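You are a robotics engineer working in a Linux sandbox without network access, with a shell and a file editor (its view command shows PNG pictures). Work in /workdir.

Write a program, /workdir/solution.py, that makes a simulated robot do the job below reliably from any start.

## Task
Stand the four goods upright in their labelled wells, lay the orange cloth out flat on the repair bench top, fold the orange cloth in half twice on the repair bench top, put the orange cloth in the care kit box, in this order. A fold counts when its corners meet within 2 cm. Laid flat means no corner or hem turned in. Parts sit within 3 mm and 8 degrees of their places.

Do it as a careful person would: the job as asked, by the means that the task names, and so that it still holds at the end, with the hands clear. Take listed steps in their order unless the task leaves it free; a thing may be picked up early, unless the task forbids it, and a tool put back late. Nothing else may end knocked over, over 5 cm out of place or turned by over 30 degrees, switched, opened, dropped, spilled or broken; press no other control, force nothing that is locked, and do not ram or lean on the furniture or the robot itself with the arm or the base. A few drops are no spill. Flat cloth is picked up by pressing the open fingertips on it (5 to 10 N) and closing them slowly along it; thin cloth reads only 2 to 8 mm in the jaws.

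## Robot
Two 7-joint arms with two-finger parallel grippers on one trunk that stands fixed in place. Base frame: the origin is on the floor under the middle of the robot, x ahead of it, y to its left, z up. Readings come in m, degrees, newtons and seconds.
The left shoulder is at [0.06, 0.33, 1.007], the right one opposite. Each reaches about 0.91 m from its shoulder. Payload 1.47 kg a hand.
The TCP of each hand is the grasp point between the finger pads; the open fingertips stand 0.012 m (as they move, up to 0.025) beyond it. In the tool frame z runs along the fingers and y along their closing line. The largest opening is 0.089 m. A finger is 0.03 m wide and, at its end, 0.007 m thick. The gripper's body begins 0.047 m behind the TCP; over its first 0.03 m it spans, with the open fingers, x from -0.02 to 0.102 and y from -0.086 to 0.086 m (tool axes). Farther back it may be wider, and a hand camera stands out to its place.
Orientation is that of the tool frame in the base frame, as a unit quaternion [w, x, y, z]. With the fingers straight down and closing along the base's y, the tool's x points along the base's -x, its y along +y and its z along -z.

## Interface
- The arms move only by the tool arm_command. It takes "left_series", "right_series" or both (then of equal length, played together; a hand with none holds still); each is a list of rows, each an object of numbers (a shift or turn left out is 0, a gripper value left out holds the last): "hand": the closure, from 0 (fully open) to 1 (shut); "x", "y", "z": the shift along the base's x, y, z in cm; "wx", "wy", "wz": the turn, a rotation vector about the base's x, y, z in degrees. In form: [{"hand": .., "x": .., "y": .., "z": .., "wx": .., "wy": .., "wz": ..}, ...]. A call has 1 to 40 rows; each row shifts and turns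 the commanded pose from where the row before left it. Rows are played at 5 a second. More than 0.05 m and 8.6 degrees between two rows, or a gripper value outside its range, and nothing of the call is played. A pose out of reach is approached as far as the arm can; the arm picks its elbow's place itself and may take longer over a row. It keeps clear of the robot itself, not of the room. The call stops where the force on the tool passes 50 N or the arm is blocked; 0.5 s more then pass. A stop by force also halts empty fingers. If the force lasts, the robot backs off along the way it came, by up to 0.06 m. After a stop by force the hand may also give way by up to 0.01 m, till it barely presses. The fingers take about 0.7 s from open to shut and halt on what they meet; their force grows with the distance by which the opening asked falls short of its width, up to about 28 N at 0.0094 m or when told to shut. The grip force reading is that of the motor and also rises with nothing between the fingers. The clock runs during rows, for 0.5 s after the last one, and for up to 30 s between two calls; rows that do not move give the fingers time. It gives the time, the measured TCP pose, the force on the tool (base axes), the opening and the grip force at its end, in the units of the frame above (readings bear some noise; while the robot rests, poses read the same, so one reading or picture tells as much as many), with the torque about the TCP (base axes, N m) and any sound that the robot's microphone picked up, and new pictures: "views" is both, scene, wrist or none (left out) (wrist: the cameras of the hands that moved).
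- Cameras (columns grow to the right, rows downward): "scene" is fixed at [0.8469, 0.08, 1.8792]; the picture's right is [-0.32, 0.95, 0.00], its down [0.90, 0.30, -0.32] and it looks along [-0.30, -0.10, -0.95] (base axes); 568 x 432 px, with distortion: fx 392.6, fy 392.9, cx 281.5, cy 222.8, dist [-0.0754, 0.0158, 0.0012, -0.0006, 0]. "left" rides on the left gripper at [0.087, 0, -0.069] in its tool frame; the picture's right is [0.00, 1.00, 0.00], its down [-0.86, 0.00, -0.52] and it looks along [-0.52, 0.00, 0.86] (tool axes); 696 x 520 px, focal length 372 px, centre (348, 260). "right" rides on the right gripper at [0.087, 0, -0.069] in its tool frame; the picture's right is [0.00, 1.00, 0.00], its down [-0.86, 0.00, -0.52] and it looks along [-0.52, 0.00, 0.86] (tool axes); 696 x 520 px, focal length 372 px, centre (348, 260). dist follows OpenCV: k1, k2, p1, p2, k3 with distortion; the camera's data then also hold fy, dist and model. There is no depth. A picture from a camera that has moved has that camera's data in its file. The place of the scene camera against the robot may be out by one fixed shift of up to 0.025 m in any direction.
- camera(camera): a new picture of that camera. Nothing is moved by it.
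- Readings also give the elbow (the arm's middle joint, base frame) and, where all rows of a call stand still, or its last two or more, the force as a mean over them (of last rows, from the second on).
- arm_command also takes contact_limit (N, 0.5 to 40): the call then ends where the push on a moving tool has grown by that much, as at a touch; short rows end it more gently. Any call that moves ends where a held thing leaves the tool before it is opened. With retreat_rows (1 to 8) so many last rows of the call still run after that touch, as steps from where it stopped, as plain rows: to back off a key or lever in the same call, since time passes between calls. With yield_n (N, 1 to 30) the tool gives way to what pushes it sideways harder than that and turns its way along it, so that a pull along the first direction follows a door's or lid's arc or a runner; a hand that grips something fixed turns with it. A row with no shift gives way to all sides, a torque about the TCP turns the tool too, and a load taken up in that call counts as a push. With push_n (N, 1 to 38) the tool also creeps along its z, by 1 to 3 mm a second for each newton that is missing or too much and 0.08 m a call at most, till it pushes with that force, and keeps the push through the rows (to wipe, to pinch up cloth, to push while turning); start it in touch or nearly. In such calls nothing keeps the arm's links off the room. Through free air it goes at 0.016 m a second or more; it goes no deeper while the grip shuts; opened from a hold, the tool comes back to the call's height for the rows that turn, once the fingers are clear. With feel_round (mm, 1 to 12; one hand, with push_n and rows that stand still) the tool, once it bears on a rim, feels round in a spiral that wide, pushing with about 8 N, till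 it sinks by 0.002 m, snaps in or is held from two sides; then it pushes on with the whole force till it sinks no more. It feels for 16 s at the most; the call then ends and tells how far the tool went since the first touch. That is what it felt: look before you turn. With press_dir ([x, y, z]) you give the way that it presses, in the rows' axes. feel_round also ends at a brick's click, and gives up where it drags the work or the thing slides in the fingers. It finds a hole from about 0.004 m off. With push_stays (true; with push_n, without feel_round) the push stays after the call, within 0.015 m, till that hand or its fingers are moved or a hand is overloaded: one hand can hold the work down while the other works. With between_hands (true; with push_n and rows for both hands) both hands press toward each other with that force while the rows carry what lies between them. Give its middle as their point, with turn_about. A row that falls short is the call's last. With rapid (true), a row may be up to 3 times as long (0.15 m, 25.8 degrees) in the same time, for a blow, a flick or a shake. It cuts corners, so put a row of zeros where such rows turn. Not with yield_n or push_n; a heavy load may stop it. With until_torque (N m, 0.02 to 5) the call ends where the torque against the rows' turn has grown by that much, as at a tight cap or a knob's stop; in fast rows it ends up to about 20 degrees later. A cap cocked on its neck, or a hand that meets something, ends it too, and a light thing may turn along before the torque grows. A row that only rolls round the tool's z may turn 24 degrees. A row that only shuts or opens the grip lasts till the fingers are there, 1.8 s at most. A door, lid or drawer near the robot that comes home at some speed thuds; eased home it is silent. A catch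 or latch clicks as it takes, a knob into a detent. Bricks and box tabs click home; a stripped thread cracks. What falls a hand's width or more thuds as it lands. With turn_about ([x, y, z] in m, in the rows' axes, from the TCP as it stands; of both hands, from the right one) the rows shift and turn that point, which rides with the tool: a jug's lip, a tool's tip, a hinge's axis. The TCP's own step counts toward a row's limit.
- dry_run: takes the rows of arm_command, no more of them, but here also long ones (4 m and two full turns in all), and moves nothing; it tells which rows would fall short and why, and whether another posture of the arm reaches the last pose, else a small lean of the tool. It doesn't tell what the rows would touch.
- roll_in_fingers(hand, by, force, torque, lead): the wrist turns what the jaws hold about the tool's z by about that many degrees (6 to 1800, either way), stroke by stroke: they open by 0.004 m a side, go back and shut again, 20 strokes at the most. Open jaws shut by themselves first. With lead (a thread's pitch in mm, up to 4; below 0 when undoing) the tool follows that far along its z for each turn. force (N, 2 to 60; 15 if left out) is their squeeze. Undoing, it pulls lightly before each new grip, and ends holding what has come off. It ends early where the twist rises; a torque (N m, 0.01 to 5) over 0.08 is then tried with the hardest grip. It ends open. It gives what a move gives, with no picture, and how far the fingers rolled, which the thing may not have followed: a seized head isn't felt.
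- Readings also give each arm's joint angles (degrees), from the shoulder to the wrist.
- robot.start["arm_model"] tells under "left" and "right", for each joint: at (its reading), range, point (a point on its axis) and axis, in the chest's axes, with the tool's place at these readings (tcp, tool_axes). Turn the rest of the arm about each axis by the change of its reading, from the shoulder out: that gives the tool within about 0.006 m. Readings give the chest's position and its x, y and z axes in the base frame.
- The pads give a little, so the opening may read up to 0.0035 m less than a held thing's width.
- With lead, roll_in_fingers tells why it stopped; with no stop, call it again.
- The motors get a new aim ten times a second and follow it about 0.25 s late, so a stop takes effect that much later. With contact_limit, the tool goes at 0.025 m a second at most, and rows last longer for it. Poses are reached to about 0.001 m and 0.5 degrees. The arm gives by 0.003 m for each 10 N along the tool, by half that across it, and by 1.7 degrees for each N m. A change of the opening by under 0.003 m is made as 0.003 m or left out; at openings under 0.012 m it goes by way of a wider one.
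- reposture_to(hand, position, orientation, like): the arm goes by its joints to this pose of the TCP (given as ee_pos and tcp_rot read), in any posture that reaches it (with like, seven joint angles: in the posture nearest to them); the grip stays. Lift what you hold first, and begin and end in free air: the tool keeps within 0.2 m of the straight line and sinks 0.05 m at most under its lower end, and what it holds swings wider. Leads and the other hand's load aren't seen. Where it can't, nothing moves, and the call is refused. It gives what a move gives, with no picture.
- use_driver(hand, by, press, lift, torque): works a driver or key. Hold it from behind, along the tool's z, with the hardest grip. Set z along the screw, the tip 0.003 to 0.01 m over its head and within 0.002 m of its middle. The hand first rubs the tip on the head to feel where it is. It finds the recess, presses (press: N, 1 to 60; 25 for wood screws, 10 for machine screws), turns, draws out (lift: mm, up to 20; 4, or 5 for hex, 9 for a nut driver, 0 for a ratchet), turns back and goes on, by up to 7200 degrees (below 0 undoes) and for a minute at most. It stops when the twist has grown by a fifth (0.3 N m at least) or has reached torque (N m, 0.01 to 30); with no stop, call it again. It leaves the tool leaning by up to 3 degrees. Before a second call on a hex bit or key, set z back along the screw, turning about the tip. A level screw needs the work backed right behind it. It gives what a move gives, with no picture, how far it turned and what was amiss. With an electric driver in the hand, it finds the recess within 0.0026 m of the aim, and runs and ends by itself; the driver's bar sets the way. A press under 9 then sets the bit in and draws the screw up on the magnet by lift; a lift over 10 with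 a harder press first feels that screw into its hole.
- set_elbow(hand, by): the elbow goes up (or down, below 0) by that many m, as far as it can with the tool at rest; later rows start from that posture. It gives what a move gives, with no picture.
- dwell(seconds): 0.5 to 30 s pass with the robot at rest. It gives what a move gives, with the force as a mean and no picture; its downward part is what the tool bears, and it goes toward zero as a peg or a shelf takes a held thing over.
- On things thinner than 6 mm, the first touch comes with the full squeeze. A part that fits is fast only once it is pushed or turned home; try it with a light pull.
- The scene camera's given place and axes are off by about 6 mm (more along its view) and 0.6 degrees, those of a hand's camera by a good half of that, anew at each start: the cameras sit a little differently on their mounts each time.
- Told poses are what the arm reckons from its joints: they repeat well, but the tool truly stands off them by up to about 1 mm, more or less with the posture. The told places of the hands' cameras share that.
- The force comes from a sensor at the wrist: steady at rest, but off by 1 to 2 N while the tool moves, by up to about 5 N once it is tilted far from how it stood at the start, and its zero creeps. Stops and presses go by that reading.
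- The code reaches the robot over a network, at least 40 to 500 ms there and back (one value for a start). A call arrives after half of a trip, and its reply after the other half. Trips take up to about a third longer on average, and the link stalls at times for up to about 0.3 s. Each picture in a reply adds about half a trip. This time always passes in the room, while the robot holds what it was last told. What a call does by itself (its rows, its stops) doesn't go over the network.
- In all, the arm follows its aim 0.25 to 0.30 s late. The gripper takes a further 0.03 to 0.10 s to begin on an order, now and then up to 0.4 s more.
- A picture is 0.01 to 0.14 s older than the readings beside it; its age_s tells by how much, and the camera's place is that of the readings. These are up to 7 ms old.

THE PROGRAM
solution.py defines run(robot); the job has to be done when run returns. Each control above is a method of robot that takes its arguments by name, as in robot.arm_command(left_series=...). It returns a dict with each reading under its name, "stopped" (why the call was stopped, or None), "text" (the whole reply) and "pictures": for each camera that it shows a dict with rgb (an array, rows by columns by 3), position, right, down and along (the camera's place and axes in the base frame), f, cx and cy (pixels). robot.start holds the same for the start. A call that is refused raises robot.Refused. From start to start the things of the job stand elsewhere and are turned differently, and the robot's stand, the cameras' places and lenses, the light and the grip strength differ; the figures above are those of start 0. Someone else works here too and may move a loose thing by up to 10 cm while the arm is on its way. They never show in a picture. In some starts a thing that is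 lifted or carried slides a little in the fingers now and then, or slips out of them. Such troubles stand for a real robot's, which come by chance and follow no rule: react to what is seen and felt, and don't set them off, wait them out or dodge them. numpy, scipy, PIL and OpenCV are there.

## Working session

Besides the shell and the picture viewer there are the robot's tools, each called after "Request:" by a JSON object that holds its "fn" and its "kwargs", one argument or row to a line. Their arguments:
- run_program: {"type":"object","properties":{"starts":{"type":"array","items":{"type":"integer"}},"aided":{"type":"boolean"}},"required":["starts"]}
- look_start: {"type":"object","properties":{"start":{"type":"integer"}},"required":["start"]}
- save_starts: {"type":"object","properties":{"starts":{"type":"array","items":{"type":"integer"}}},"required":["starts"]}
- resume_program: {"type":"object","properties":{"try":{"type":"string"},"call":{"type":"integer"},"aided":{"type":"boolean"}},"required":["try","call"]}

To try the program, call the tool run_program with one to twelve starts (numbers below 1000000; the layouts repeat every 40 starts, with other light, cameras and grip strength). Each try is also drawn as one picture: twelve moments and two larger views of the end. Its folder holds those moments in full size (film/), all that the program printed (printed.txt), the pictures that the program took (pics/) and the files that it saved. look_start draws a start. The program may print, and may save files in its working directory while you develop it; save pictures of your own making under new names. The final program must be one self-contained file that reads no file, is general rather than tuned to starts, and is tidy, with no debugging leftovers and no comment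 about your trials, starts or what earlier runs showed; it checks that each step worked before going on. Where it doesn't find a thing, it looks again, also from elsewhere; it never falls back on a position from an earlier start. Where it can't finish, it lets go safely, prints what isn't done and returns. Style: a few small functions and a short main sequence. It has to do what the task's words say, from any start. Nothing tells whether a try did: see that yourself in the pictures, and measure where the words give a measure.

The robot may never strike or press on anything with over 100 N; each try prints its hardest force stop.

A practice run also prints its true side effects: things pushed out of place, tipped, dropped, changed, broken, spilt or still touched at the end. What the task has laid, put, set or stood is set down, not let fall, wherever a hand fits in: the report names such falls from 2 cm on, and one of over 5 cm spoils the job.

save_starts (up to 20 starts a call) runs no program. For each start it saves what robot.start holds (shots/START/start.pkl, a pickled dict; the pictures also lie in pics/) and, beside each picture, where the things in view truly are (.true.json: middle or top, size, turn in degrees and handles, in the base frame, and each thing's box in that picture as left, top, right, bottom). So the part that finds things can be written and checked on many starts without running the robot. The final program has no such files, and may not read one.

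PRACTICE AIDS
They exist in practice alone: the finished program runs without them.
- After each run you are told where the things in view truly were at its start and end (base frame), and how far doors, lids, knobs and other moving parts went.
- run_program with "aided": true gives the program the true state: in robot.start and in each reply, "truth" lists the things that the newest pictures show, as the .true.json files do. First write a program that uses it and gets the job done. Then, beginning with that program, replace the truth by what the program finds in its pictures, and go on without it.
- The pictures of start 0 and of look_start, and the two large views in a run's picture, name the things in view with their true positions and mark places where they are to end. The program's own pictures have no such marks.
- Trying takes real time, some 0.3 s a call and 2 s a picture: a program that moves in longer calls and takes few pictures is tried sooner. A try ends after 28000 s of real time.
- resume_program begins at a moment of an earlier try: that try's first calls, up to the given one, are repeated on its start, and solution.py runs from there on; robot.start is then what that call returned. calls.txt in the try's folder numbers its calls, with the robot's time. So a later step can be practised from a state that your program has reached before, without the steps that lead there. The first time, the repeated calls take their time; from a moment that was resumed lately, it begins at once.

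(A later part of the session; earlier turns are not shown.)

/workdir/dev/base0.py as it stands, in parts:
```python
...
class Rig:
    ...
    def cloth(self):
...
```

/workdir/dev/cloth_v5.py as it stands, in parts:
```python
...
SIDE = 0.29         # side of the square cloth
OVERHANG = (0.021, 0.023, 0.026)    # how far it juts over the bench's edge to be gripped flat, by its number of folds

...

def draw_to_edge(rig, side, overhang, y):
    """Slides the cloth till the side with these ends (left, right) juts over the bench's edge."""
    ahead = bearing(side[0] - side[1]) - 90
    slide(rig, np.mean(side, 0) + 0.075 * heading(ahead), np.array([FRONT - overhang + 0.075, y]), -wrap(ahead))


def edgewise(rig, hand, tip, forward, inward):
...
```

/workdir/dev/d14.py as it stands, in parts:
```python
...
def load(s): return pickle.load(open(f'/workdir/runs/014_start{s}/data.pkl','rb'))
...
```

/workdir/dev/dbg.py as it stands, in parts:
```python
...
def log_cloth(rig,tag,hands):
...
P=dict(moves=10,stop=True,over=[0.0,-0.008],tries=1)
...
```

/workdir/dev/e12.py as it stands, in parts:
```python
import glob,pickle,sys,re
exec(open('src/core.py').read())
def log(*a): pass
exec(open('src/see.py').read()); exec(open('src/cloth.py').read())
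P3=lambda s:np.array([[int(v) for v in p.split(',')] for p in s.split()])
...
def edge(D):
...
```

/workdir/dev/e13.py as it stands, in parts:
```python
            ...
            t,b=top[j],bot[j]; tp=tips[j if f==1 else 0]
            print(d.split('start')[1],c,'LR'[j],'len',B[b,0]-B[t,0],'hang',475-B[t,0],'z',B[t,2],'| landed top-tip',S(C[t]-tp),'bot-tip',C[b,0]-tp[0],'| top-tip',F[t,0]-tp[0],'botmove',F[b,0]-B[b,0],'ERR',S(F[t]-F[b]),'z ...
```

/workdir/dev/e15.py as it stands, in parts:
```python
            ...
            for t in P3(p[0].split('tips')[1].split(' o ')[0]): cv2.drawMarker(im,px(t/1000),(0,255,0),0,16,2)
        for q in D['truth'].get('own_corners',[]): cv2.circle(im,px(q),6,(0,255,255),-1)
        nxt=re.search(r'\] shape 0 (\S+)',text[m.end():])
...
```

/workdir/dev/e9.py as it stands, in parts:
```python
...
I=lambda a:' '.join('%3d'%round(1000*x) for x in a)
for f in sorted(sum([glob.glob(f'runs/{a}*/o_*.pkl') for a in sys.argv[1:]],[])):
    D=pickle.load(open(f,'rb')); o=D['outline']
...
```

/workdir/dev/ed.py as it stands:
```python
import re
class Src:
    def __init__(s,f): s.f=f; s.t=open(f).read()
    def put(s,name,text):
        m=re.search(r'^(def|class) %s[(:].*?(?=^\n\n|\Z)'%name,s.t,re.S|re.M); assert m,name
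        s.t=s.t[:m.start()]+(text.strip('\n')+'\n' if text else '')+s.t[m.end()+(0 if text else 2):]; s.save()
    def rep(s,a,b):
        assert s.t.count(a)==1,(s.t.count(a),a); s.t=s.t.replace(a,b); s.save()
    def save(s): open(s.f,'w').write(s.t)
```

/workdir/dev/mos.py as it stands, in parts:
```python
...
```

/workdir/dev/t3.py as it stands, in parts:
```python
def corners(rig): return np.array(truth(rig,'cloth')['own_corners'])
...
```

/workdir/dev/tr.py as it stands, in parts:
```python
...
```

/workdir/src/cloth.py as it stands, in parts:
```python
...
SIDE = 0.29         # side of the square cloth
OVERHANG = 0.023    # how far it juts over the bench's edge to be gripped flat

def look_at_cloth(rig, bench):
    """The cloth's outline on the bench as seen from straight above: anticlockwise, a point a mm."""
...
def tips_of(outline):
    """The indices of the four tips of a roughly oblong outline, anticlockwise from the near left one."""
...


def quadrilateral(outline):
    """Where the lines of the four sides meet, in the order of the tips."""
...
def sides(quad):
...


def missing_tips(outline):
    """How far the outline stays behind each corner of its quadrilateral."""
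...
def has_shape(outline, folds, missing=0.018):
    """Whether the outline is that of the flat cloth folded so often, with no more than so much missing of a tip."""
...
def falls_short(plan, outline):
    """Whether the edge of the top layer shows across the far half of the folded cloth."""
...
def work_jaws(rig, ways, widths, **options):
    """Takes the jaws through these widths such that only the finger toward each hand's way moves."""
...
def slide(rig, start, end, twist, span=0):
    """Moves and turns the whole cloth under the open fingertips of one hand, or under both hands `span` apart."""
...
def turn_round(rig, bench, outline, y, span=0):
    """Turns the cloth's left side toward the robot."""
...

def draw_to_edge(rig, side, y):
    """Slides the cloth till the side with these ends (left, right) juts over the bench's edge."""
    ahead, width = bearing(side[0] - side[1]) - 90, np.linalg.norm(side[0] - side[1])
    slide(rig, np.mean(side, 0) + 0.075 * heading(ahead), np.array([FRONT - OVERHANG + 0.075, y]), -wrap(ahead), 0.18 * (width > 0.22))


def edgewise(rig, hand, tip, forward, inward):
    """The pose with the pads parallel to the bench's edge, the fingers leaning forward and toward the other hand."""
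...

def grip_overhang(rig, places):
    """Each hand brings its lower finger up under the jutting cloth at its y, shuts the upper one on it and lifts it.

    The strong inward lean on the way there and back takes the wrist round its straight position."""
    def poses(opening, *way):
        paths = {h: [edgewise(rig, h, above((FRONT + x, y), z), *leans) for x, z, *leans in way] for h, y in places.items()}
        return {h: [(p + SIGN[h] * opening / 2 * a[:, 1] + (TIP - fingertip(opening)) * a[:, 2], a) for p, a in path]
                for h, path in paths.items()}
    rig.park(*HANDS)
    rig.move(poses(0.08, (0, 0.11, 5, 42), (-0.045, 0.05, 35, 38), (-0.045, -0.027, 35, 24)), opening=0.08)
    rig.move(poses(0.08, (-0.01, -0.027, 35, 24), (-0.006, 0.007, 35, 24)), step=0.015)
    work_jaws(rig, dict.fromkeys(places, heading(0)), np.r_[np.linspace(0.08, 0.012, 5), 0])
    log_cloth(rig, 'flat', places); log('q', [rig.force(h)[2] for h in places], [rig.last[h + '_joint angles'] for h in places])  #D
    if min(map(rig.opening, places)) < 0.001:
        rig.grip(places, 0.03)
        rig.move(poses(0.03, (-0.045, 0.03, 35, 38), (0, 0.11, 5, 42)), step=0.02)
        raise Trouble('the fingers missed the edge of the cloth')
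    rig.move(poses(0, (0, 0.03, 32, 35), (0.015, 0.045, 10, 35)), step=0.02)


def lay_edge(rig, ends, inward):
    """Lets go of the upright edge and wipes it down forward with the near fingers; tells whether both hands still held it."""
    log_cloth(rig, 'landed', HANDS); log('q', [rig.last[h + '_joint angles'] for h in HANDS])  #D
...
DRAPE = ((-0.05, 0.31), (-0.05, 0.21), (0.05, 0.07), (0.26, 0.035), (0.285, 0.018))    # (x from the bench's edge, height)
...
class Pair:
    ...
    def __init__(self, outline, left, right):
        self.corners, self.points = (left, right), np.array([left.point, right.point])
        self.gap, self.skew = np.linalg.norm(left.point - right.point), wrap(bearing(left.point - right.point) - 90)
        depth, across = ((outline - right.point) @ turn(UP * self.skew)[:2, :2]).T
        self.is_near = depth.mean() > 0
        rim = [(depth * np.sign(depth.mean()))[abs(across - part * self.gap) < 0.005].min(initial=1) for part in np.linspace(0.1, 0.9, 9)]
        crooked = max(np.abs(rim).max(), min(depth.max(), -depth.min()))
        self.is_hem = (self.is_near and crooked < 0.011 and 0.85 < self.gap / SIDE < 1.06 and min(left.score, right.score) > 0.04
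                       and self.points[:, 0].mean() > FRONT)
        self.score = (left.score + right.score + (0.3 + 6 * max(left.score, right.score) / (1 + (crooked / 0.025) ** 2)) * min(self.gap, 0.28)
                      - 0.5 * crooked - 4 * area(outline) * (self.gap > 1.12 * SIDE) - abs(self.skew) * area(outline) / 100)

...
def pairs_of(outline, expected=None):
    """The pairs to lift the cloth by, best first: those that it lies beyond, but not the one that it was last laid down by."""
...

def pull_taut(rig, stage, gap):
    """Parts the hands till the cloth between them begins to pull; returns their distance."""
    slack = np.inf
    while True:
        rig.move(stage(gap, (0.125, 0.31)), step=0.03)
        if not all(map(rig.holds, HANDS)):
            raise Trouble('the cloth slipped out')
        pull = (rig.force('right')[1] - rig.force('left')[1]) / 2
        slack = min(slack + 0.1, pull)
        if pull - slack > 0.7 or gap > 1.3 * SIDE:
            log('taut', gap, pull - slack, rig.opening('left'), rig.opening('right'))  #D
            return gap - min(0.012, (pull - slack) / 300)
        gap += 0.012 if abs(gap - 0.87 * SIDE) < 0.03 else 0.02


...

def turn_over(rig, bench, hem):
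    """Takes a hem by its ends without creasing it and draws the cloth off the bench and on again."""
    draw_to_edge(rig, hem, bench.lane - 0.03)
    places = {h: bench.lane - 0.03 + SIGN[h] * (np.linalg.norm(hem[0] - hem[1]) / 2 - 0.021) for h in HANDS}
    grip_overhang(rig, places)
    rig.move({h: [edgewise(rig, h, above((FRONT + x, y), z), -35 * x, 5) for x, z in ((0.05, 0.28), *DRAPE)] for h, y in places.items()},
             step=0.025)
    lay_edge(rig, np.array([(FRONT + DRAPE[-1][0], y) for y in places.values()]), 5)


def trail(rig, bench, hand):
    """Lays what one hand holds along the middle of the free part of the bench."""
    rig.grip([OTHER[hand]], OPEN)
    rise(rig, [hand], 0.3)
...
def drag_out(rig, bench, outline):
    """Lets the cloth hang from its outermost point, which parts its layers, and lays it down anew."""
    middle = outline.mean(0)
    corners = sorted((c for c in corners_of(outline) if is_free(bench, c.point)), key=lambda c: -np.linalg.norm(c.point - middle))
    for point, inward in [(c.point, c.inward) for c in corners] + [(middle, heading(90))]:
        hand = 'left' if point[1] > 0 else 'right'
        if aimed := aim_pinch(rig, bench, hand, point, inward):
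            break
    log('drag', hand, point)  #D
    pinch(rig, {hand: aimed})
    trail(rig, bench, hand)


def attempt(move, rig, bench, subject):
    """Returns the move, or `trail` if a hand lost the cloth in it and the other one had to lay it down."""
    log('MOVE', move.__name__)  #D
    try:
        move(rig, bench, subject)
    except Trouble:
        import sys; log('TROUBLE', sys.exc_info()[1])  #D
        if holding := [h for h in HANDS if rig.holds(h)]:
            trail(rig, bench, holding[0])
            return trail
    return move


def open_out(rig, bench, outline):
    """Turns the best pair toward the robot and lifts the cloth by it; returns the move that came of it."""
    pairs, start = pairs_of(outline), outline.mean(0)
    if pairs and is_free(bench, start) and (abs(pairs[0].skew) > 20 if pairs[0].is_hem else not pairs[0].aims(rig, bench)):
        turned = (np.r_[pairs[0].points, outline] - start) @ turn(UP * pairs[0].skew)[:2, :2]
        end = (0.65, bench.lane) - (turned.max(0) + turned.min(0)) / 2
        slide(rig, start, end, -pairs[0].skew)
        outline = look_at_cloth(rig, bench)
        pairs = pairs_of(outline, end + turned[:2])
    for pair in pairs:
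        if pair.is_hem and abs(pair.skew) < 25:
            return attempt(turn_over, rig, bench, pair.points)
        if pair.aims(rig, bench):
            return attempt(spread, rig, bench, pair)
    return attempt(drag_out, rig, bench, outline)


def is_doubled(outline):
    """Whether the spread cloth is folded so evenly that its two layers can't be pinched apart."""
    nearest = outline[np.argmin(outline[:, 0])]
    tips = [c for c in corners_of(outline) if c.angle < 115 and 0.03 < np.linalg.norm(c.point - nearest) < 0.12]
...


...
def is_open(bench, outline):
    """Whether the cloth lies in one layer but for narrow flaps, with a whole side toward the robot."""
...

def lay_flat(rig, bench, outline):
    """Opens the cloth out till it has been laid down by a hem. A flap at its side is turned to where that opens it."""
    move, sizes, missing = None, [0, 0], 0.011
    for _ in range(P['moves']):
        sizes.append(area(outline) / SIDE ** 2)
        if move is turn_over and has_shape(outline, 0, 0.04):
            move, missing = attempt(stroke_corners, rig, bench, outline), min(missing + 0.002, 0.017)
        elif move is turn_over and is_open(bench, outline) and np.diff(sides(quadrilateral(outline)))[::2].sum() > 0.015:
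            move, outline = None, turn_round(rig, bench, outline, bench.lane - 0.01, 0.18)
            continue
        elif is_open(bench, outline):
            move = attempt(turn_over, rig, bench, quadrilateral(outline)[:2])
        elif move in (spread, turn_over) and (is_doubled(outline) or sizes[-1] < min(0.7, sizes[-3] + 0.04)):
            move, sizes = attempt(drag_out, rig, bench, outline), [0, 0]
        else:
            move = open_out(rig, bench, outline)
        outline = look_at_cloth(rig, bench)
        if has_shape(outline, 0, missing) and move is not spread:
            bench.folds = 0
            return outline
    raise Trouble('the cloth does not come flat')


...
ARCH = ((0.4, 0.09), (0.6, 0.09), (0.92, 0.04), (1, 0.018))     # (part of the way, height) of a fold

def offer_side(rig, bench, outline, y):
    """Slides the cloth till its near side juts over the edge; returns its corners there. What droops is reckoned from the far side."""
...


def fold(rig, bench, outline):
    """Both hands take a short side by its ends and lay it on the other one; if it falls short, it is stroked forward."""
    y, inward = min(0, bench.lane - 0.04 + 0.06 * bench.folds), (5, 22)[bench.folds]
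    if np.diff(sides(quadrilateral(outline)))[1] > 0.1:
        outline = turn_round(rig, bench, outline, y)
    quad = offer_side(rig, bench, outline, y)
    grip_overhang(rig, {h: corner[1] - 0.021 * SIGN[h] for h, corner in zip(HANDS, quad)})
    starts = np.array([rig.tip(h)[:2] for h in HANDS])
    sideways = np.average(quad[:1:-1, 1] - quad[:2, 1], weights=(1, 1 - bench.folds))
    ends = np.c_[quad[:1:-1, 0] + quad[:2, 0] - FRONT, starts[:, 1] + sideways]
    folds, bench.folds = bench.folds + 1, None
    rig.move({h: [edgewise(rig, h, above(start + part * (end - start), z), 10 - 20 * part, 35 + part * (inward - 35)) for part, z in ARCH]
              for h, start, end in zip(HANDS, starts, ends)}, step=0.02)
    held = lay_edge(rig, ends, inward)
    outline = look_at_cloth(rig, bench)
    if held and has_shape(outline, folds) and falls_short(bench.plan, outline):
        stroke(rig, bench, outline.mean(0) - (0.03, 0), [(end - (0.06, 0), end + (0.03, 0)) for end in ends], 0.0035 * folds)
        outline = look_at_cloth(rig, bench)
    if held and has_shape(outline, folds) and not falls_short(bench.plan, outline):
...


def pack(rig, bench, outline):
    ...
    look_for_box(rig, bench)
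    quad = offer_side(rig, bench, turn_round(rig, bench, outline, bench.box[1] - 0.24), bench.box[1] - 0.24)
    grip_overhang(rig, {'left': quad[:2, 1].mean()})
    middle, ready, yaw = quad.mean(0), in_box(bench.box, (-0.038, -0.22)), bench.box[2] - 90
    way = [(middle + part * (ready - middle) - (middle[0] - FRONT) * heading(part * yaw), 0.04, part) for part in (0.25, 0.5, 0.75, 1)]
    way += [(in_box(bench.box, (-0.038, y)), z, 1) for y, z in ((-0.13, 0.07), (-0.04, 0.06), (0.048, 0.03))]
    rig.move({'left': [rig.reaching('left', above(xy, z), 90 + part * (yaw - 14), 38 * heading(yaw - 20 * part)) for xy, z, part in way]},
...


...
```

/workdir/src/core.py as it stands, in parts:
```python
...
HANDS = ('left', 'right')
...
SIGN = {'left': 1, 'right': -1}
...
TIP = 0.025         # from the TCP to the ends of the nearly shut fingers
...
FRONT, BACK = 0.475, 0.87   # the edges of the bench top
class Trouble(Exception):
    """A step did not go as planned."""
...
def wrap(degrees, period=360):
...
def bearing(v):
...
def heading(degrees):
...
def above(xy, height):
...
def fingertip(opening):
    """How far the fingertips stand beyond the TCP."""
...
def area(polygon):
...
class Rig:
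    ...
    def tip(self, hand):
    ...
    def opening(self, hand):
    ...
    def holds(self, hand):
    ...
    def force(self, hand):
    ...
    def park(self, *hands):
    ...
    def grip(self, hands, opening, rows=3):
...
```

View /workdir/v/m.png

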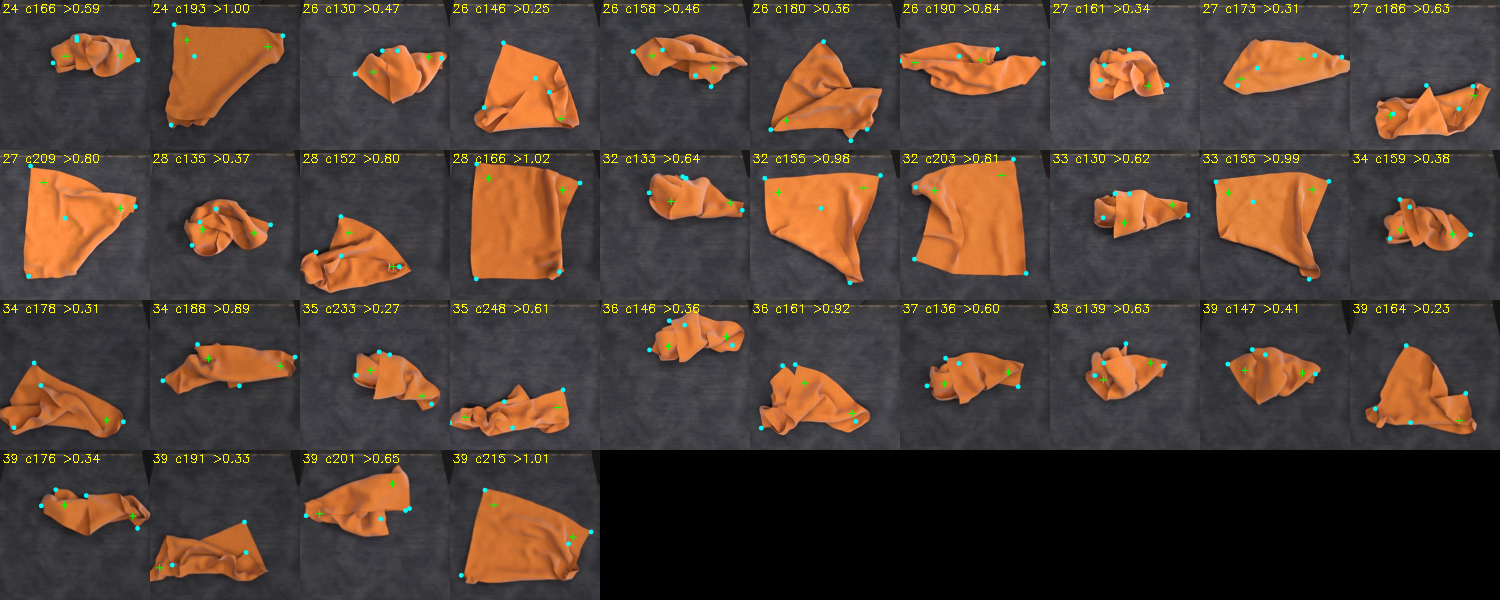

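```bash
cd /workdir && f(){ grep -E "$4" runs/039_start$1/log.txt | awk -v a=$2 -v b=$3 '{c=substr($1,3)+0; if (c>=a && c<=b) print}' | cut -c1-170 | sed 's/ t[0-9]* r[0-9]*//' | uniq; }; python3 dev/tr.py 039_start34 210 214; python3 dev/tr.py 039_start34 224 226;  python3 dev/tr.py 039_start34 283 285; echo; python3 dev/tr.py 039_start28 284 288; f 28 268 283 "true|there"; echo; f 32 170 204 "true|shape|TROU|STOP|MOVE"; python3 dev/tr.py 039_start32 190 202
```

```text
c210 n17  l 601,386,325 o29.9 F-1,0,1 r 600,-274,326 o30.4 F0,0,-0 | 728,-94,13 460,-121,2 466,168,0 754,146,9
c211 n23  l 454,160,8 o79.6 F0,-0,1 r 455,-107,7 o80.5 F-0,-1,-2 | 728,-94,13 460,-121,2 466,168,0 754,146,9
c212 n7  l 493,160,41 o79.6 F-0,0,2 r 494,-106,41 o80.5 F0,-1,-1 | 728,-94,13 466,-119,16 469,167,12 754,146,9
c213 n8  l 456,162,26 o0.0 F0,0,1 r 457,-110,26 o1.2 F0,-1,1 | 728,-95,13 468,-119,11 472,167,1 754,146,9
c214 n3  l 456,163,26 o29.9 F-0,0,1 r 456,-110,25 o30.4 F-1,-1,-2 | 728,-95,13 461,-122,3 468,168,0 754,146,9
c224 n23  l 454,158,8 o80.0 F0,0,1 r 454,-108,7 o79.6 F0,-1,-2 | 712,-99,13 451,-115,-19 463,174,-2 751,140,9
c225 n7  l 494,160,41 o80.0 F0,0,2 r 494,-106,42 o79.6 F-0,-1,-2 | 712,-99,13 472,-114,12 466,170,21 751,140,9
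c226 n8  l 457,163,26 o1.6 F0,0,4 r 456,-109,26 o0.0 F-0,-1,-1 | 712,-100,14 454,-115,-10 467,169,12 751,140,9
c283 n23  l 455,132,7 o80.0 F0,0,1 r 453,-132,6 o80.0 F0,-1,-1 | 748,-141,1 461,-148,-12 451,145,-1 745,149,4
c284 n7  l 495,132,42 o80.0 F-1,0,3 r 495,-133,42 o80.5 F-2,-0,-0 | 748,-141,1 475,-147,6 460,142,27 745,149,4
c285 n8  l 457,135,27 o1.6 F0,1,4 r 457,-136,25 o0.0 F-1,-1,-0 | 748,-140,1 461,-149,-2 460,142,23 743,151,4

c284 n23  l 455,143,7 o80.0 F-2,1,-1 | 460,201,-1 467,209,3 479,209,4 471,204,11
c285 n7  l 494,142,43 o80.0 F-1,1,-1 | 458,200,8 467,208,7 478,209,3 472,204,11
c286 n8  l 458,146,29 o3.2 F0,1,4 | 455,198,15 463,206,9 474,208,4 468,201,14
c287 n7  l 485,151,61 o2.3 F-1,1,-0 | 475,197,45 472,202,31 471,207,5 486,201,35
c288 n34  l 612,439,50 o2.3 F-1,1,-0 | 661,445,42 671,442,26 617,259,1 667,432,46
[c268] cloth true 735,82,2 743,75,4 745,64,4 741,68,11 open 0.2600 top 0.7830
[c276] cloth true 508,207,1 516,214,4 528,214,4 522,210,11 open 0.2500 top 0.7810
[c282] cloth true 460,201,-1 467,209,3 479,209,4 471,204,11 open 0.2700 top 0.7800
[c282] there [[0.4536, 0.2103], [0.454, 0.0632], [0.6036, 0.0603], [0.612, 0.2112]]

[c170] cloth true 798,98,18 767,-144,17 511,-172,1 518,117,1 open 0.9600 top 0.7780
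[c170] shape 0 0.9861 [0.0, 1.0] [-2.0, -5.0, 1.0] [6.0, 3.0, 32.0, 7.0]
[c170] MOVE turn_over
[c186] cloth true 493,128,1 487,-154,1 774,-179,1 785,110,13 open 0.9900 top 0.7730
[c186] shape 0 1.0305 [5.0, 5.0] [6.0, 1.0, 5.0] [7.0, 15.0, 0.0, -1.0]
[c186] MOVE stroke_corners
[c197] cloth true 472,49,1 464,-204,-10 678,-211,1 684,57,6 open 0.6500 top 0.8010
[c197] shape 0 0.6343 [-69.0, -50.0] [-48.0, 4.0, 48.0] [3.0, -36.0, 18.0, -3.0]
[c203] cloth true 484,98,1 554,-150,1 737,-153,1 772,129,14 open 0.8000 top 0.7950
[c203] MOVE spread
c190 n4 push_n:9,push_stays:True l 632,53,25 o50.4 F-2,1,9 | 493,128,1 487,-154,1 774,-179,1 785,110,13
c191 n10  r 535,-115,67 o12.4 F-0,0,0 | 493,128,1 487,-154,1 774,-179,1 785,110,13
c192 n17  r 467,-177,78 o12.9 F3,4,-1 | 487,83,1 454,-181,53 719,-195,1 774,88,13
c193 n13  l 600,335,319 o49.7 F-0,-0,-0 r 599,-332,325 o12.4 F-0,0,0 | 472,49,1 464,-204,-10 678,-211,1 684,57,6
c194 n10  r 608,0,372 o88.8 F-0,-0,0 | 472,49,1 464,-204,-10 678,-211,1 684,57,6
c196 n4  r 608,-79,372 o88.8 F-0,-0,-0 | 472,49,1 464,-204,-10 678,-211,1 684,57,6
c198 n10  r 577,-80,43 o64.9 F-0,0,-0 | 472,49,1 462,-205,-9 678,-211,1 684,57,6
c199 n2 cl:8 r 578,-80,22 o64.9 F-0,-0,0 | 470,50,0 463,-206,-5 681,-214,1 678,60,6
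c200 n11 push_n:5 r 646,-2,21 o65.5 F-1,-1,5 | 484,98,1 554,-150,1 736,-152,1 772,129,14
c201 n5  r 646,-2,82 o64.9 F-0,-0,0 | 484,98,1 554,-150,1 737,-153,1 772,129,14
c202 n9  r 608,0,372 o88.8 F-0,0,0 | 484,98,1 554,-150,1 737,-153,1 772,129,14
```

```bash
cd /workdir && python3 dev/e13.py 2 039 | sed 's/landed top-tip/ld/; s/bot-tip/bt/; s/top-tip/tt/; s/botmove/bm/'; for s in 24 26 27 32 33 35 36 37 38 39; do grep -E "\] (flat|at) |cloth true" runs/039_start$s/log.txt | tail -4 | sed -n '1p;4p' | sed 's/.*true //; s/ open.*//' | tr '\n' '>'; grep "\] at " runs/039_start$s/log.txt | sed 's/.* o //'; done
```

```text
24 280 L len 279 hang 24 z -1 | ld 0,18,13 bt 24 | tt 31 bm 0 ERR 8,-6,2 z 3 1
24 280 R len 286 hang 15 z 7 | ld 0,12,9 bt 37 | tt 28 bm 0 ERR -11,4,2 z 4 2
26 314 L len 295 hang 22 z -3 | ld 0,21,16 bt 28 | tt 30 bm 7 ERR 2,2,1 z 4 3
26 314 R len 286 hang 23 z -4 | ld 1,16,19 bt 23 | tt 38 bm 14 ERR 13,-1,3 z 7 4
27 287 L len 279 hang 18 z -10 | ld 1,21,16 bt 26 | tt 37 bm 2 ERR 9,-7,6 z 14 8
27 287 R len 277 hang 19 z 6 | ld 2,5,18 bt 25 | tt 37 bm 7 ERR 7,1,-2 z 7 9
28 263 L len 278 hang 12 z 11 | ld 2,20,8 bt 27 | tt 20 bm 2 ERR -8,7,-2 z 2 4
28 263 R len 288 hang 19 z -6 | ld 2,8,13 bt 30 | tt 26 bm 1 ERR -4,4,7 z 11 4
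32 305 L len 286 hang 21 z -9 | ld 1,24,16 bt 24 | tt 25 bm -1 ERR 1,1,2 z 8 6
32 305 R len 283 hang 23 z -9 | ld 2,20,18 bt 24 | tt 29 bm 5 ERR 4,6,2 z 5 3
33 236 L len 294 hang 25 z 9 | ld 2,19,18 bt 23 | tt 34 bm -1 ERR 11,-2,0 z 1 1
33 236 R len 292 hang 20 z 2 | ld 1,15,13 bt 25 | tt 28 bm -2 ERR 3,-1,5 z 6 1
35 352 L len 287 hang 20 z -9 | ld 0,18,18 bt 24 | tt 28 bm 0 ERR 4,-2,8 z 9 1
35 352 R len 288 hang 20 z -8 | ld 1,18,20 bt 25 | tt 31 bm 0 ERR 6,-1,9 z 10 1
36 239 L len 291 hang 24 z -5 | ld 1,15,18 bt 24 | tt 30 bm -1 ERR 7,-5,6 z 7 1
36 239 R len 277 hang 18 z 13 | ld 2,4,15 bt 17 | tt 28 bm 1 ERR 11,-5,-5 z 3 8
37 224 L len 288 hang 25 z -4 | ld 3,18,19 bt 27 | tt 35 bm 5 ERR 4,6,1 z 2 1
37 224 R len 288 hang 21 z -4 | ld 1,18,14 bt 32 | tt 25 bm 2 ERR -7,7,5 z 6 1
38 226 L len 286 hang 23 z -1 | ld 3,15,16 bt 30 | tt 29 bm 2 ERR -1,2,3 z 4 1
38 226 R len 289 hang 22 z -2 | ld 2,10,13 bt 31 | tt 23 bm -1 ERR -8,0,5 z 6 1
39 298 L len 293 hang 22 z -5 | ld 1,21,19 bt 24 | tt 25 bm -1 ERR 1,0,9 z 10 1
39 298 R len 280 hang 9 z 19 | ld 1,8,12 bt 26 | tt 27 bm 2 ERR 0,-2,1 z 3 2
470,61,2 455,48,-3 461,56,3 464,52,4>697,289,6 682,302,5 686,301,12 683,298,9>0.0027
461,104,3 458,106,4 464,114,5 463,100,3>675,348,7 671,354,6 683,349,8 667,349,7>0.0029
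466,100,8 455,102,7 464,109,13 468,108,6>671,351,11 672,360,5 676,353,20 678,351,9>0.0032
455,159,3 464,158,2 458,162,4 454,159,8>682,403,9 678,403,9 682,407,11 677,407,18>0.0032
458,171,0 456,160,1 460,162,0 460,165,5>677,414,5 670,412,5 671,405,5 669,413,9>0.0028
456,105,7 456,101,-3 455,100,0 456,108,8>682,353,14 680,350,5 680,352,6 687,353,15>0.0026
458,60,3 455,56,-6 455,49,3 464,58,2>674,309,11 677,305,5 674,304,9 680,301,8>0.0032
462,109,0 462,108,1 457,113,2 454,103,5>681,350,5 677,357,5 680,361,5 668,363,9>0.0029
462,113,0 460,113,1 458,112,3 459,105,6>683,353,5 683,356,6 681,359,6 673,360,9>0.0026
467,166,2 458,165,1 457,165,9 469,165,3>685,401,6 683,407,5 678,412,16 682,401,7>0.0032
```

```bash
cd /workdir && for s in 24 26 27 28 32 33 34 35 36 37 38 39; do echo -n "$s: "; grep -E "\] shape 0 (1\.|0\.9[5-9])|MOVE (turn|stroke|spread)" runs/039_start$s/log.txt | sed 's/.*\] MOVE \(..\).*/\1/; s/.*\] \[/[/; s/\.0//g; s/ //g' | uniq | tr '\n' ' '; echo; done
```

```text
24: sp [2,9,3,31] tu [15,4,5,2] st [10,5,5,2] 
26: sp tu [4,12,-3,-1] st [4,10,-2,-1] 
27: sp tu [10,10,1,1] 
28: sp [13,6,18,11] tu [7,14,-2,3] st [8,13,-1,3] 
32: sp [6,3,32,7] tu [7,15,0,-1] st sp tu [3,10,0,-4] 
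33: sp [12,4,18,-8] tu [7,5,-2,1] 
34: sp tu [8,7,1,6] tu [4,3,3,-0] 
35: sp tu [7,10,-1,-3] tu [4,2,1,-2] 
36: sp tu [8,9,0,1] 
37: sp tu [1,5,-5,1] 
38: sp tu [3,7,0,-3] 
39: sp [2,2,7,19] tu [6,9,1,-1] 
```

```bash
cd /workdir && f(){ grep -E "$4" runs/039_start$1/log.txt | awk -v a=$2 -v b=$3 '{c=substr($1,3)+0; if (c>=a && c<=b) print}' | cut -c1-170 | sed 's/ t[0-9]* r[0-9]*//' | uniq; }; f 24 222 257 "true|there|\] flat|landed"; python3 dev/tr.py 039_start39 259 262; python3 dev/mos.py $(for s in 24 27 36 39; do grep -oP "\[c\K\d+(?=.*shape 1)" runs/039_start$s/log.txt | head -1 | xargs -I{} echo runs/039_start$s/o_{}_cloth.png; done) -c 2 -s 1.6 -b 30,180,410,380
```

```text
[c223] cloth true 495,-271,2 783,-259,8 791,21,2 499,13,1 open 0.9800 top 0.7750
[c231] cloth true 496,-271,2 783,-259,8 791,21,2 498,18,1 open 0.9800 top 0.7750
[c238] cloth true 459,-279,1 748,-266,8 754,15,2 462,10,-1 open 0.9700 top 0.7750
[c238] there [[0.4627, 0.0123], [0.4546, -0.2802], [0.7446, -0.2764], [0.7527, 0.0152]]
[c245] cloth true 456,-279,-2 745,-265,8 749,16,2 459,10,-8 open 0.9800 top 0.7750
[c245] there [[0.4561, 0.0133], [0.452, -0.2798], [0.742, -0.2752], [0.7461, 0.0164]]
[c249] flat 465,-278,15 745,-264,8 744,19,2 462,0,19 | tips 471,-9,8 470,-259,7 o 0.0020 0.0016
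[c251] landed 721,-270,33 744,-263,7 755,18,2 726,2,33 | tips 727,-4,17 719,-254,18 o 0.0020 0.0016
[c256] cloth true 732,-279,3 745,-263,7 755,18,2 750,7,10 open 0.5100 top 0.7750
c260 n10  r 601,-331,325 o88.4 F0,0,-0 | 455,-181,-2 748,-184,1 748,110,2 460,100,-11
c261 n23  l 455,92,8 o80.0 F-0,-0,-0 r 454,-169,7 o79.6 F0,2,0 | 455,-181,-2 748,-184,1 748,110,2 460,100,-11
c262 n7  l 494,92,42 o80.0 F-0,-0,-1 r 494,-171,42 o79.6 F0,1,0 | 464,-180,22 748,-184,1 748,110,2 466,98,13
```

View /workdir/v/m.png

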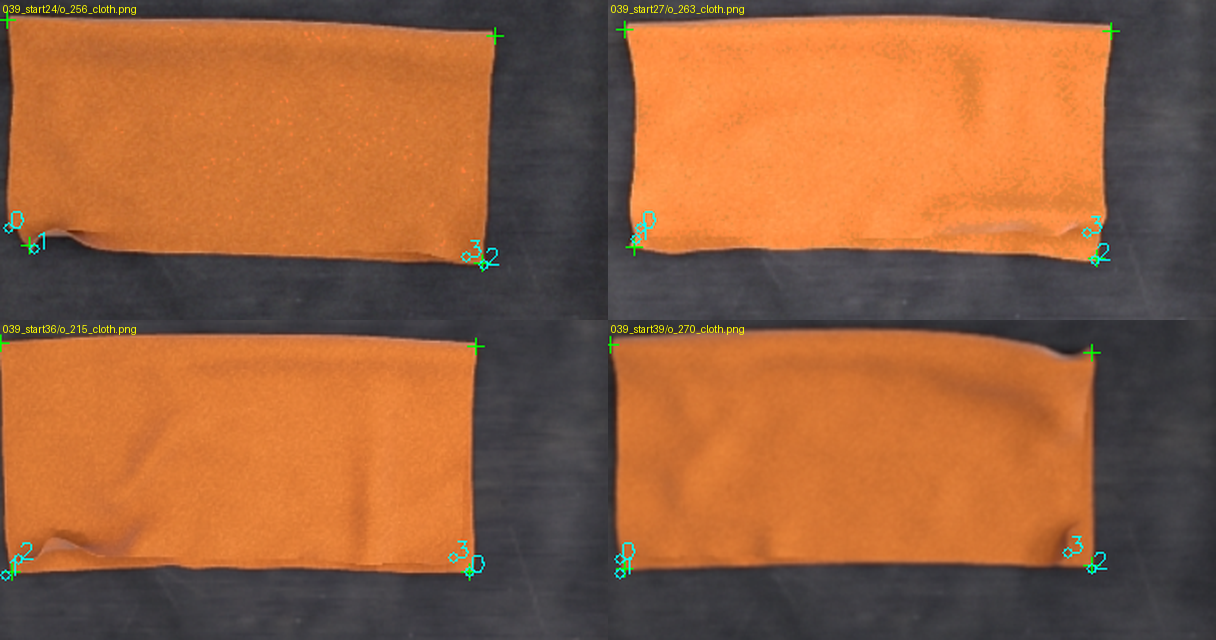

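```bash
cd /workdir && python3 - <<'E'
import sys; sys.path.insert(0,'dev')
from ed import Src
s=Src('src/cloth.py')
for n in ('stroke','stroke_corners','is_doubled'): s.put(n,'')
s.rep("OVERHANG = 0.023    # how far it juts over the bench's edge to be gripped flat",
      "OVERHANG = (0.023, 0.024, 0.033)    # how far it juts over the bench's edge to be gripped flat, by its number of folds")
s.put('draw_to_edge','''def draw_to_edge(rig, side, overhang, y):
    """Slides the cloth till the side with these ends (left, right) juts over the bench's edge."""
    ahead, width = bearing(side[0] - side[1]) - 90, np.linalg.norm(side[0] - side[1])
    slide(rig, np.mean(side, 0) + 0.075 * heading(ahead), np.array([FRONT - overhang + 0.075, y]), -wrap(ahead),
          np.clip(width - 0.11, 0.14, 0.18) * (width > 0.19))
''')
s.put('grip_overhang','''def grip_overhang(rig, places):
    """Each hand brings its lower finger up under the jutting cloth at its y, shuts the upper one and lifts; tells whether all hold it.

    The strong inward lean on the way there and back takes the wrist round its straight position."""
    def poses(opening, *way):
        paths = {h: [edgewise(rig, h, above((FRONT + x, y), z), *leans) for x, z, *leans in way] for h, y in places.items()}
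        return {h: [(p + SIGN[h] * opening / 2 * a[:, 1] + (TIP - fingertip(opening)) * a[:, 2], a) for p, a in path]
                for h, path in paths.items()}
    rig.park(*HANDS)
    rig.move(poses(0.08, (0, 0.11, 5, 42), (-0.05, 0.05, 35, 38), (-0.05, -0.033, 35, 24)), opening=0.08)
    rig.move(poses(0.08, (-0.004, -0.033, 35, 24), (-0.004, -0.01, 35, 24), (-0.006, 0.007, 35, 24)), step=0.012)
    log('scooped', *[rig.force(h) for h in places])  #D
    work_jaws(rig, dict.fromkeys(places, heading(0)), np.r_[np.linspace(0.08, 0.012, 5), 0])
    log_cloth(rig, 'flat', places); log('q', [rig.force(h)[2] for h in places], [rig.last[h + '_joint angles'] for h in places])  #D
    if min(map(rig.opening, places)) < 0.001:
        log('TROUBLE missed')  #D
        rig.grip(places, 0.03)
        rig.move(poses(0.03, (-0.045, 0.03, 35, 38), (0, 0.11, 5, 42)), step=0.02)
        return False
    rig.move(poses(0, (0, 0.03, 32, 35), (0.015, 0.045, 10, 35)), step=0.02)
    return True
''')
s.rep('''        self.is_hem = (self.is_near and crooked < 0.011 and 0.85 < self.gap / SIDE < 1.06 and min(left.score, right.score) > 0.04
                       and self.points[:, 0].mean() > FRONT)
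''','''        self.is_hem = self.is_near and crooked < 0.022 and 0.68 < self.gap / SIDE < 1.08 and max(left.score, right.score) > 0.05
        self.hem = self.points + np.outer((rim[-1], rim[0]), heading(self.skew))
''')
s.put('pull_taut','''def pull_taut(rig, stage, gap):
    """Lifts the cloth and parts the hands till it begins to pull; returns their distance."""
    slack = np.inf
    while True:
        rig.move(stage(gap, (0.125, 0.31)), step=0.03)
        if not all(map(rig.holds, HANDS)):
            raise Trouble('the cloth slipped out')
        pull = (rig.force('right')[1] - rig.force('left')[1]) / 2
        slack = min(slack + 0.1, pull)
        if pull - slack > 0.7 or gap > 1.3 * SIDE:
            log('taut', gap, pull - slack, rig.opening('left'), rig.opening('right'))  #D
            return gap - min(0.012, (pull - slack) / 300)
        gap += 0.012 if abs(gap - 0.84 * SIDE) < 0.04 else 0.02
''')
s.put('turn_over','''def turn_over(rig, bench, hem):
    """Takes a hem by its ends without creasing it and draws the cloth off the bench and on again."""
    def stage(gap, *way):
        return {h: [edgewise(rig, h, above((FRONT + x, y + SIGN[h] * gap / 2), z), -35 * x, 5) for x, z in way] for h in HANDS}
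    y, gap = bench.lane - 0.03, np.linalg.norm(hem[0] - hem[1]) - 2 * INSET
    draw_to_edge(rig, hem, OVERHANG[0], y)
    if not grip_overhang(rig, {h: y + SIGN[h] * gap / 2 for h in HANDS}):
        raise Trouble('the fingers missed the edge of the cloth')
    if gap + 2 * INSET < 0.98 * SIDE:
        gap = pull_taut(rig, stage, gap - 0.015)
    rig.move(stage(gap, (0.05, 0.29), *DRAPE), step=0.025)
    lay_edge(rig, np.array([(FRONT + DRAPE[-1][0], y + SIGN[h] * gap / 2) for h in HANDS]), 5)
''')
s.rep("OVERHANG = (","INSET = 0.021       # from a side of the cloth to the middle of a pad that grips its corner\nOVERHANG = (")
s.rep("""    log('drag', hand, point)  #D
""","")
s.rep("[(c.point, c.inward) for c in corners] + [(middle","[(c.point + 0.03 * c.inward, c.inward) for c in corners] + [(middle")
s.rep('"""Lets the cloth hang from its outermost point, which parts its layers, and lays it down anew."""','"""Lets the cloth hang from near its outermost point, which parts its layers, and lays it down anew."""')
s.put('attempt','''def attempt(move, rig, bench, subject):
    """Returns the move if it went through; else a hand that still holds the cloth lays it down."""
    log('MOVE', move.__name__)  #D
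    try:
        move(rig, bench, subject)
        return move
    except Trouble:
        import sys; log('TROUBLE', sys.exc_info()[1])  #D
        if holding := [h for h in HANDS if rig.holds(h)]:
            trail(rig, bench, holding[0])
    return None
''')
s.rep("return attempt(turn_over, rig, bench, pair.points)","return attempt(turn_over, rig, bench, pair.hem)")
s.put('lay_flat','''def lay_flat(rig, bench, outline):
    """Opens the cloth out and turns it over by its hems till it is square and the creases of the pinches face up, into the folds.

    A flap along a side is first turned to the front or back, where that opens it."""
    move, sizes, turns = None, [0, 0], 0
    for _ in range(P['moves']):
        sizes.append(area(outline) / SIDE ** 2)
        if move is turn_over and is_open(bench, outline) and np.diff(sides(quadrilateral(outline)))[::2].sum() > 0.02:
            outline = turn_round(rig, bench, outline, bench.lane - 0.01, 0.18)
        if is_open(bench, outline):
            move = attempt(turn_over, rig, bench, quadrilateral(outline)[:2])
        elif sizes[-1] < sizes[-3] + 0.04:
            move, sizes = attempt(drag_out, rig, bench, outline), [0, 0]
        else:
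            move = open_out(rig, bench, outline)
        turns = {turn_over: turns + 1, None: turns}.get(move, 0)
        outline = look_at_cloth(rig, bench)
        if has_shape(outline, 0, min(0.011 + 0.001 * turns, 0.017)) and move is turn_over and turns not in (1, 3):
            bench.folds = 0
            return outline
    raise Trouble('the cloth does not come flat')
''')
s.put('offer_side','''def take_side(rig, bench, outline, y):
    """Slides the cloth till its near side juts over the edge and grips it there; returns its corners.

    What droops is reckoned from the far side, less a little for a tip that curls."""
    quad, overhang = quadrilateral(outline), OVERHANG[bench.folds]
    lengths = SIDE - np.clip(0.6 * missing_tips(outline)[:2] - 0.003, 0, 0.005)
    for slack in (0.006, 0.007, 0.01, 0.01):
        draw_to_edge(rig, quad[:2], overhang, y)
        outline = look_at_cloth(rig, bench)
        quad = quadrilateral(outline)
        places = {'left': quad[:2, 1].mean()}
        if bench.folds < 2:
            quad[:, 0] = outline[tips_of(outline), 0][[3, 2, 2, 3]] - (*lengths, 0, 0)
            places = {h: corner[1] - INSET * SIGN[h] for h, corner in zip(HANDS, quad)}
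        log('there', quad)  #D
        if abs(quad[:2, 0] - FRONT + overhang).max() < slack:
            if grip_overhang(rig, places):
                return quad
            overhang += 0.003
    raise Trouble('the edge of the cloth cannot be gripped')
''')
s.put('fold','''def fold(rig, bench, outline):
    """Both hands take a short side by its ends and lay it on the other one."""
    y, inward = min(0, bench.lane - 0.04 + 0.06 * bench.folds), (5, 22)[bench.folds]
    if np.diff(sides(quadrilateral(outline)))[1] > 0.1:
        outline = turn_round(rig, bench, outline, y)
    quad = take_side(rig, bench, outline, y)
    starts = np.array([rig.tip(h)[:2] for h in HANDS])
    sideways = np.average(quad[:1:-1, 1] - quad[:2, 1], weights=(1, 1 - bench.folds))
    ends = np.c_[quad[:1:-1, 0] + quad[:2, 0] - FRONT - 0.003, starts[:, 1] + sideways]
    folds, bench.folds = bench.folds + 1, None
    rig.move({h: [edgewise(rig, h, above(start + part * (end - start), z), 10 - 20 * part, 35 + part * (inward - 35)) for part, z in ARCH]
              for h, start, end in zip(HANDS, starts, ends)}, step=0.02)
    held = lay_edge(rig, ends, inward)
    outline = look_at_cloth(rig, bench)
    if held and has_shape(outline, folds) and not falls_short(bench.plan, outline):
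        bench.folds = folds
    return outline
''')
s.rep('''    quad = offer_side(rig, bench, turn_round(rig, bench, outline, bench.box[1] - 0.24), bench.box[1] - 0.24)
    grip_overhang(rig, {'left': quad[:2, 1].mean()})
''','''    quad = take_side(rig, bench, turn_round(rig, bench, outline, bench.box[1] - 0.24), bench.box[1] - 0.24)
''')
s.rep("(0.048, 0.03))]","(0.042, 0.028))]")
E
cat > dev/e7.py <<'E'
import glob,pickle,sys,re
exec(open('src/core.py').read())
def log(*a): pass
exec(open('src/see.py').read()); exec(open('src/cloth.py').read())
ims=[]
for f in sorted(sum([glob.glob(f'runs/{a}*/o_*.pkl') for a in sys.argv[1:]],[])):
    D=pickle.load(open(f,'rb')); o=D['outline']
    if has_shape(o,1) or has_shape(o,2) or o[:,0].min()<0.47 or (o[:,0].max()<0.77 and area(o)>0.034) or area(o)>0.87*SIDE**2: continue
    im=cv2.imdecode(D['rgb'],1); px=lambda q:tuple(int(v) for v in ((np.array(q[:2])-D['low'])*1000)[::-1])
    ps=pairs_of(o)
    if area(o)<0.33*SIDE**2 and not (ps and ps[0].is_hem): continue
    if ps: p=ps[0]; q=p.hem if p.is_hem else p.points; cv2.line(im,px(q[0]),px(q[1]),(0,255,0) if p.is_hem else (255,255,255),4)
    for q in D['truth'].get('own_corners',[]): cv2.circle(im,px(q),7,(0,255,255),-1)
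    im=cv2.resize(im[50:470,140:560],(112,112),interpolation=cv2.INTER_AREA)
    cv2.putText(im,f[7]+'/'+f[14:-4].replace('/o_',' '),(2,10),0,0.35,(255,255,0)); ims.append(im)
while len(ims)%14: ims.append(0*ims[0])
cv2.imwrite('v/m.png',np.vstack([np.hstack(ims[k:k+14]) for k in range(0,len(ims),14)])[...,::-1])
E
python3 dev/e7.py 036 037 039
```

```text
(no output)
```

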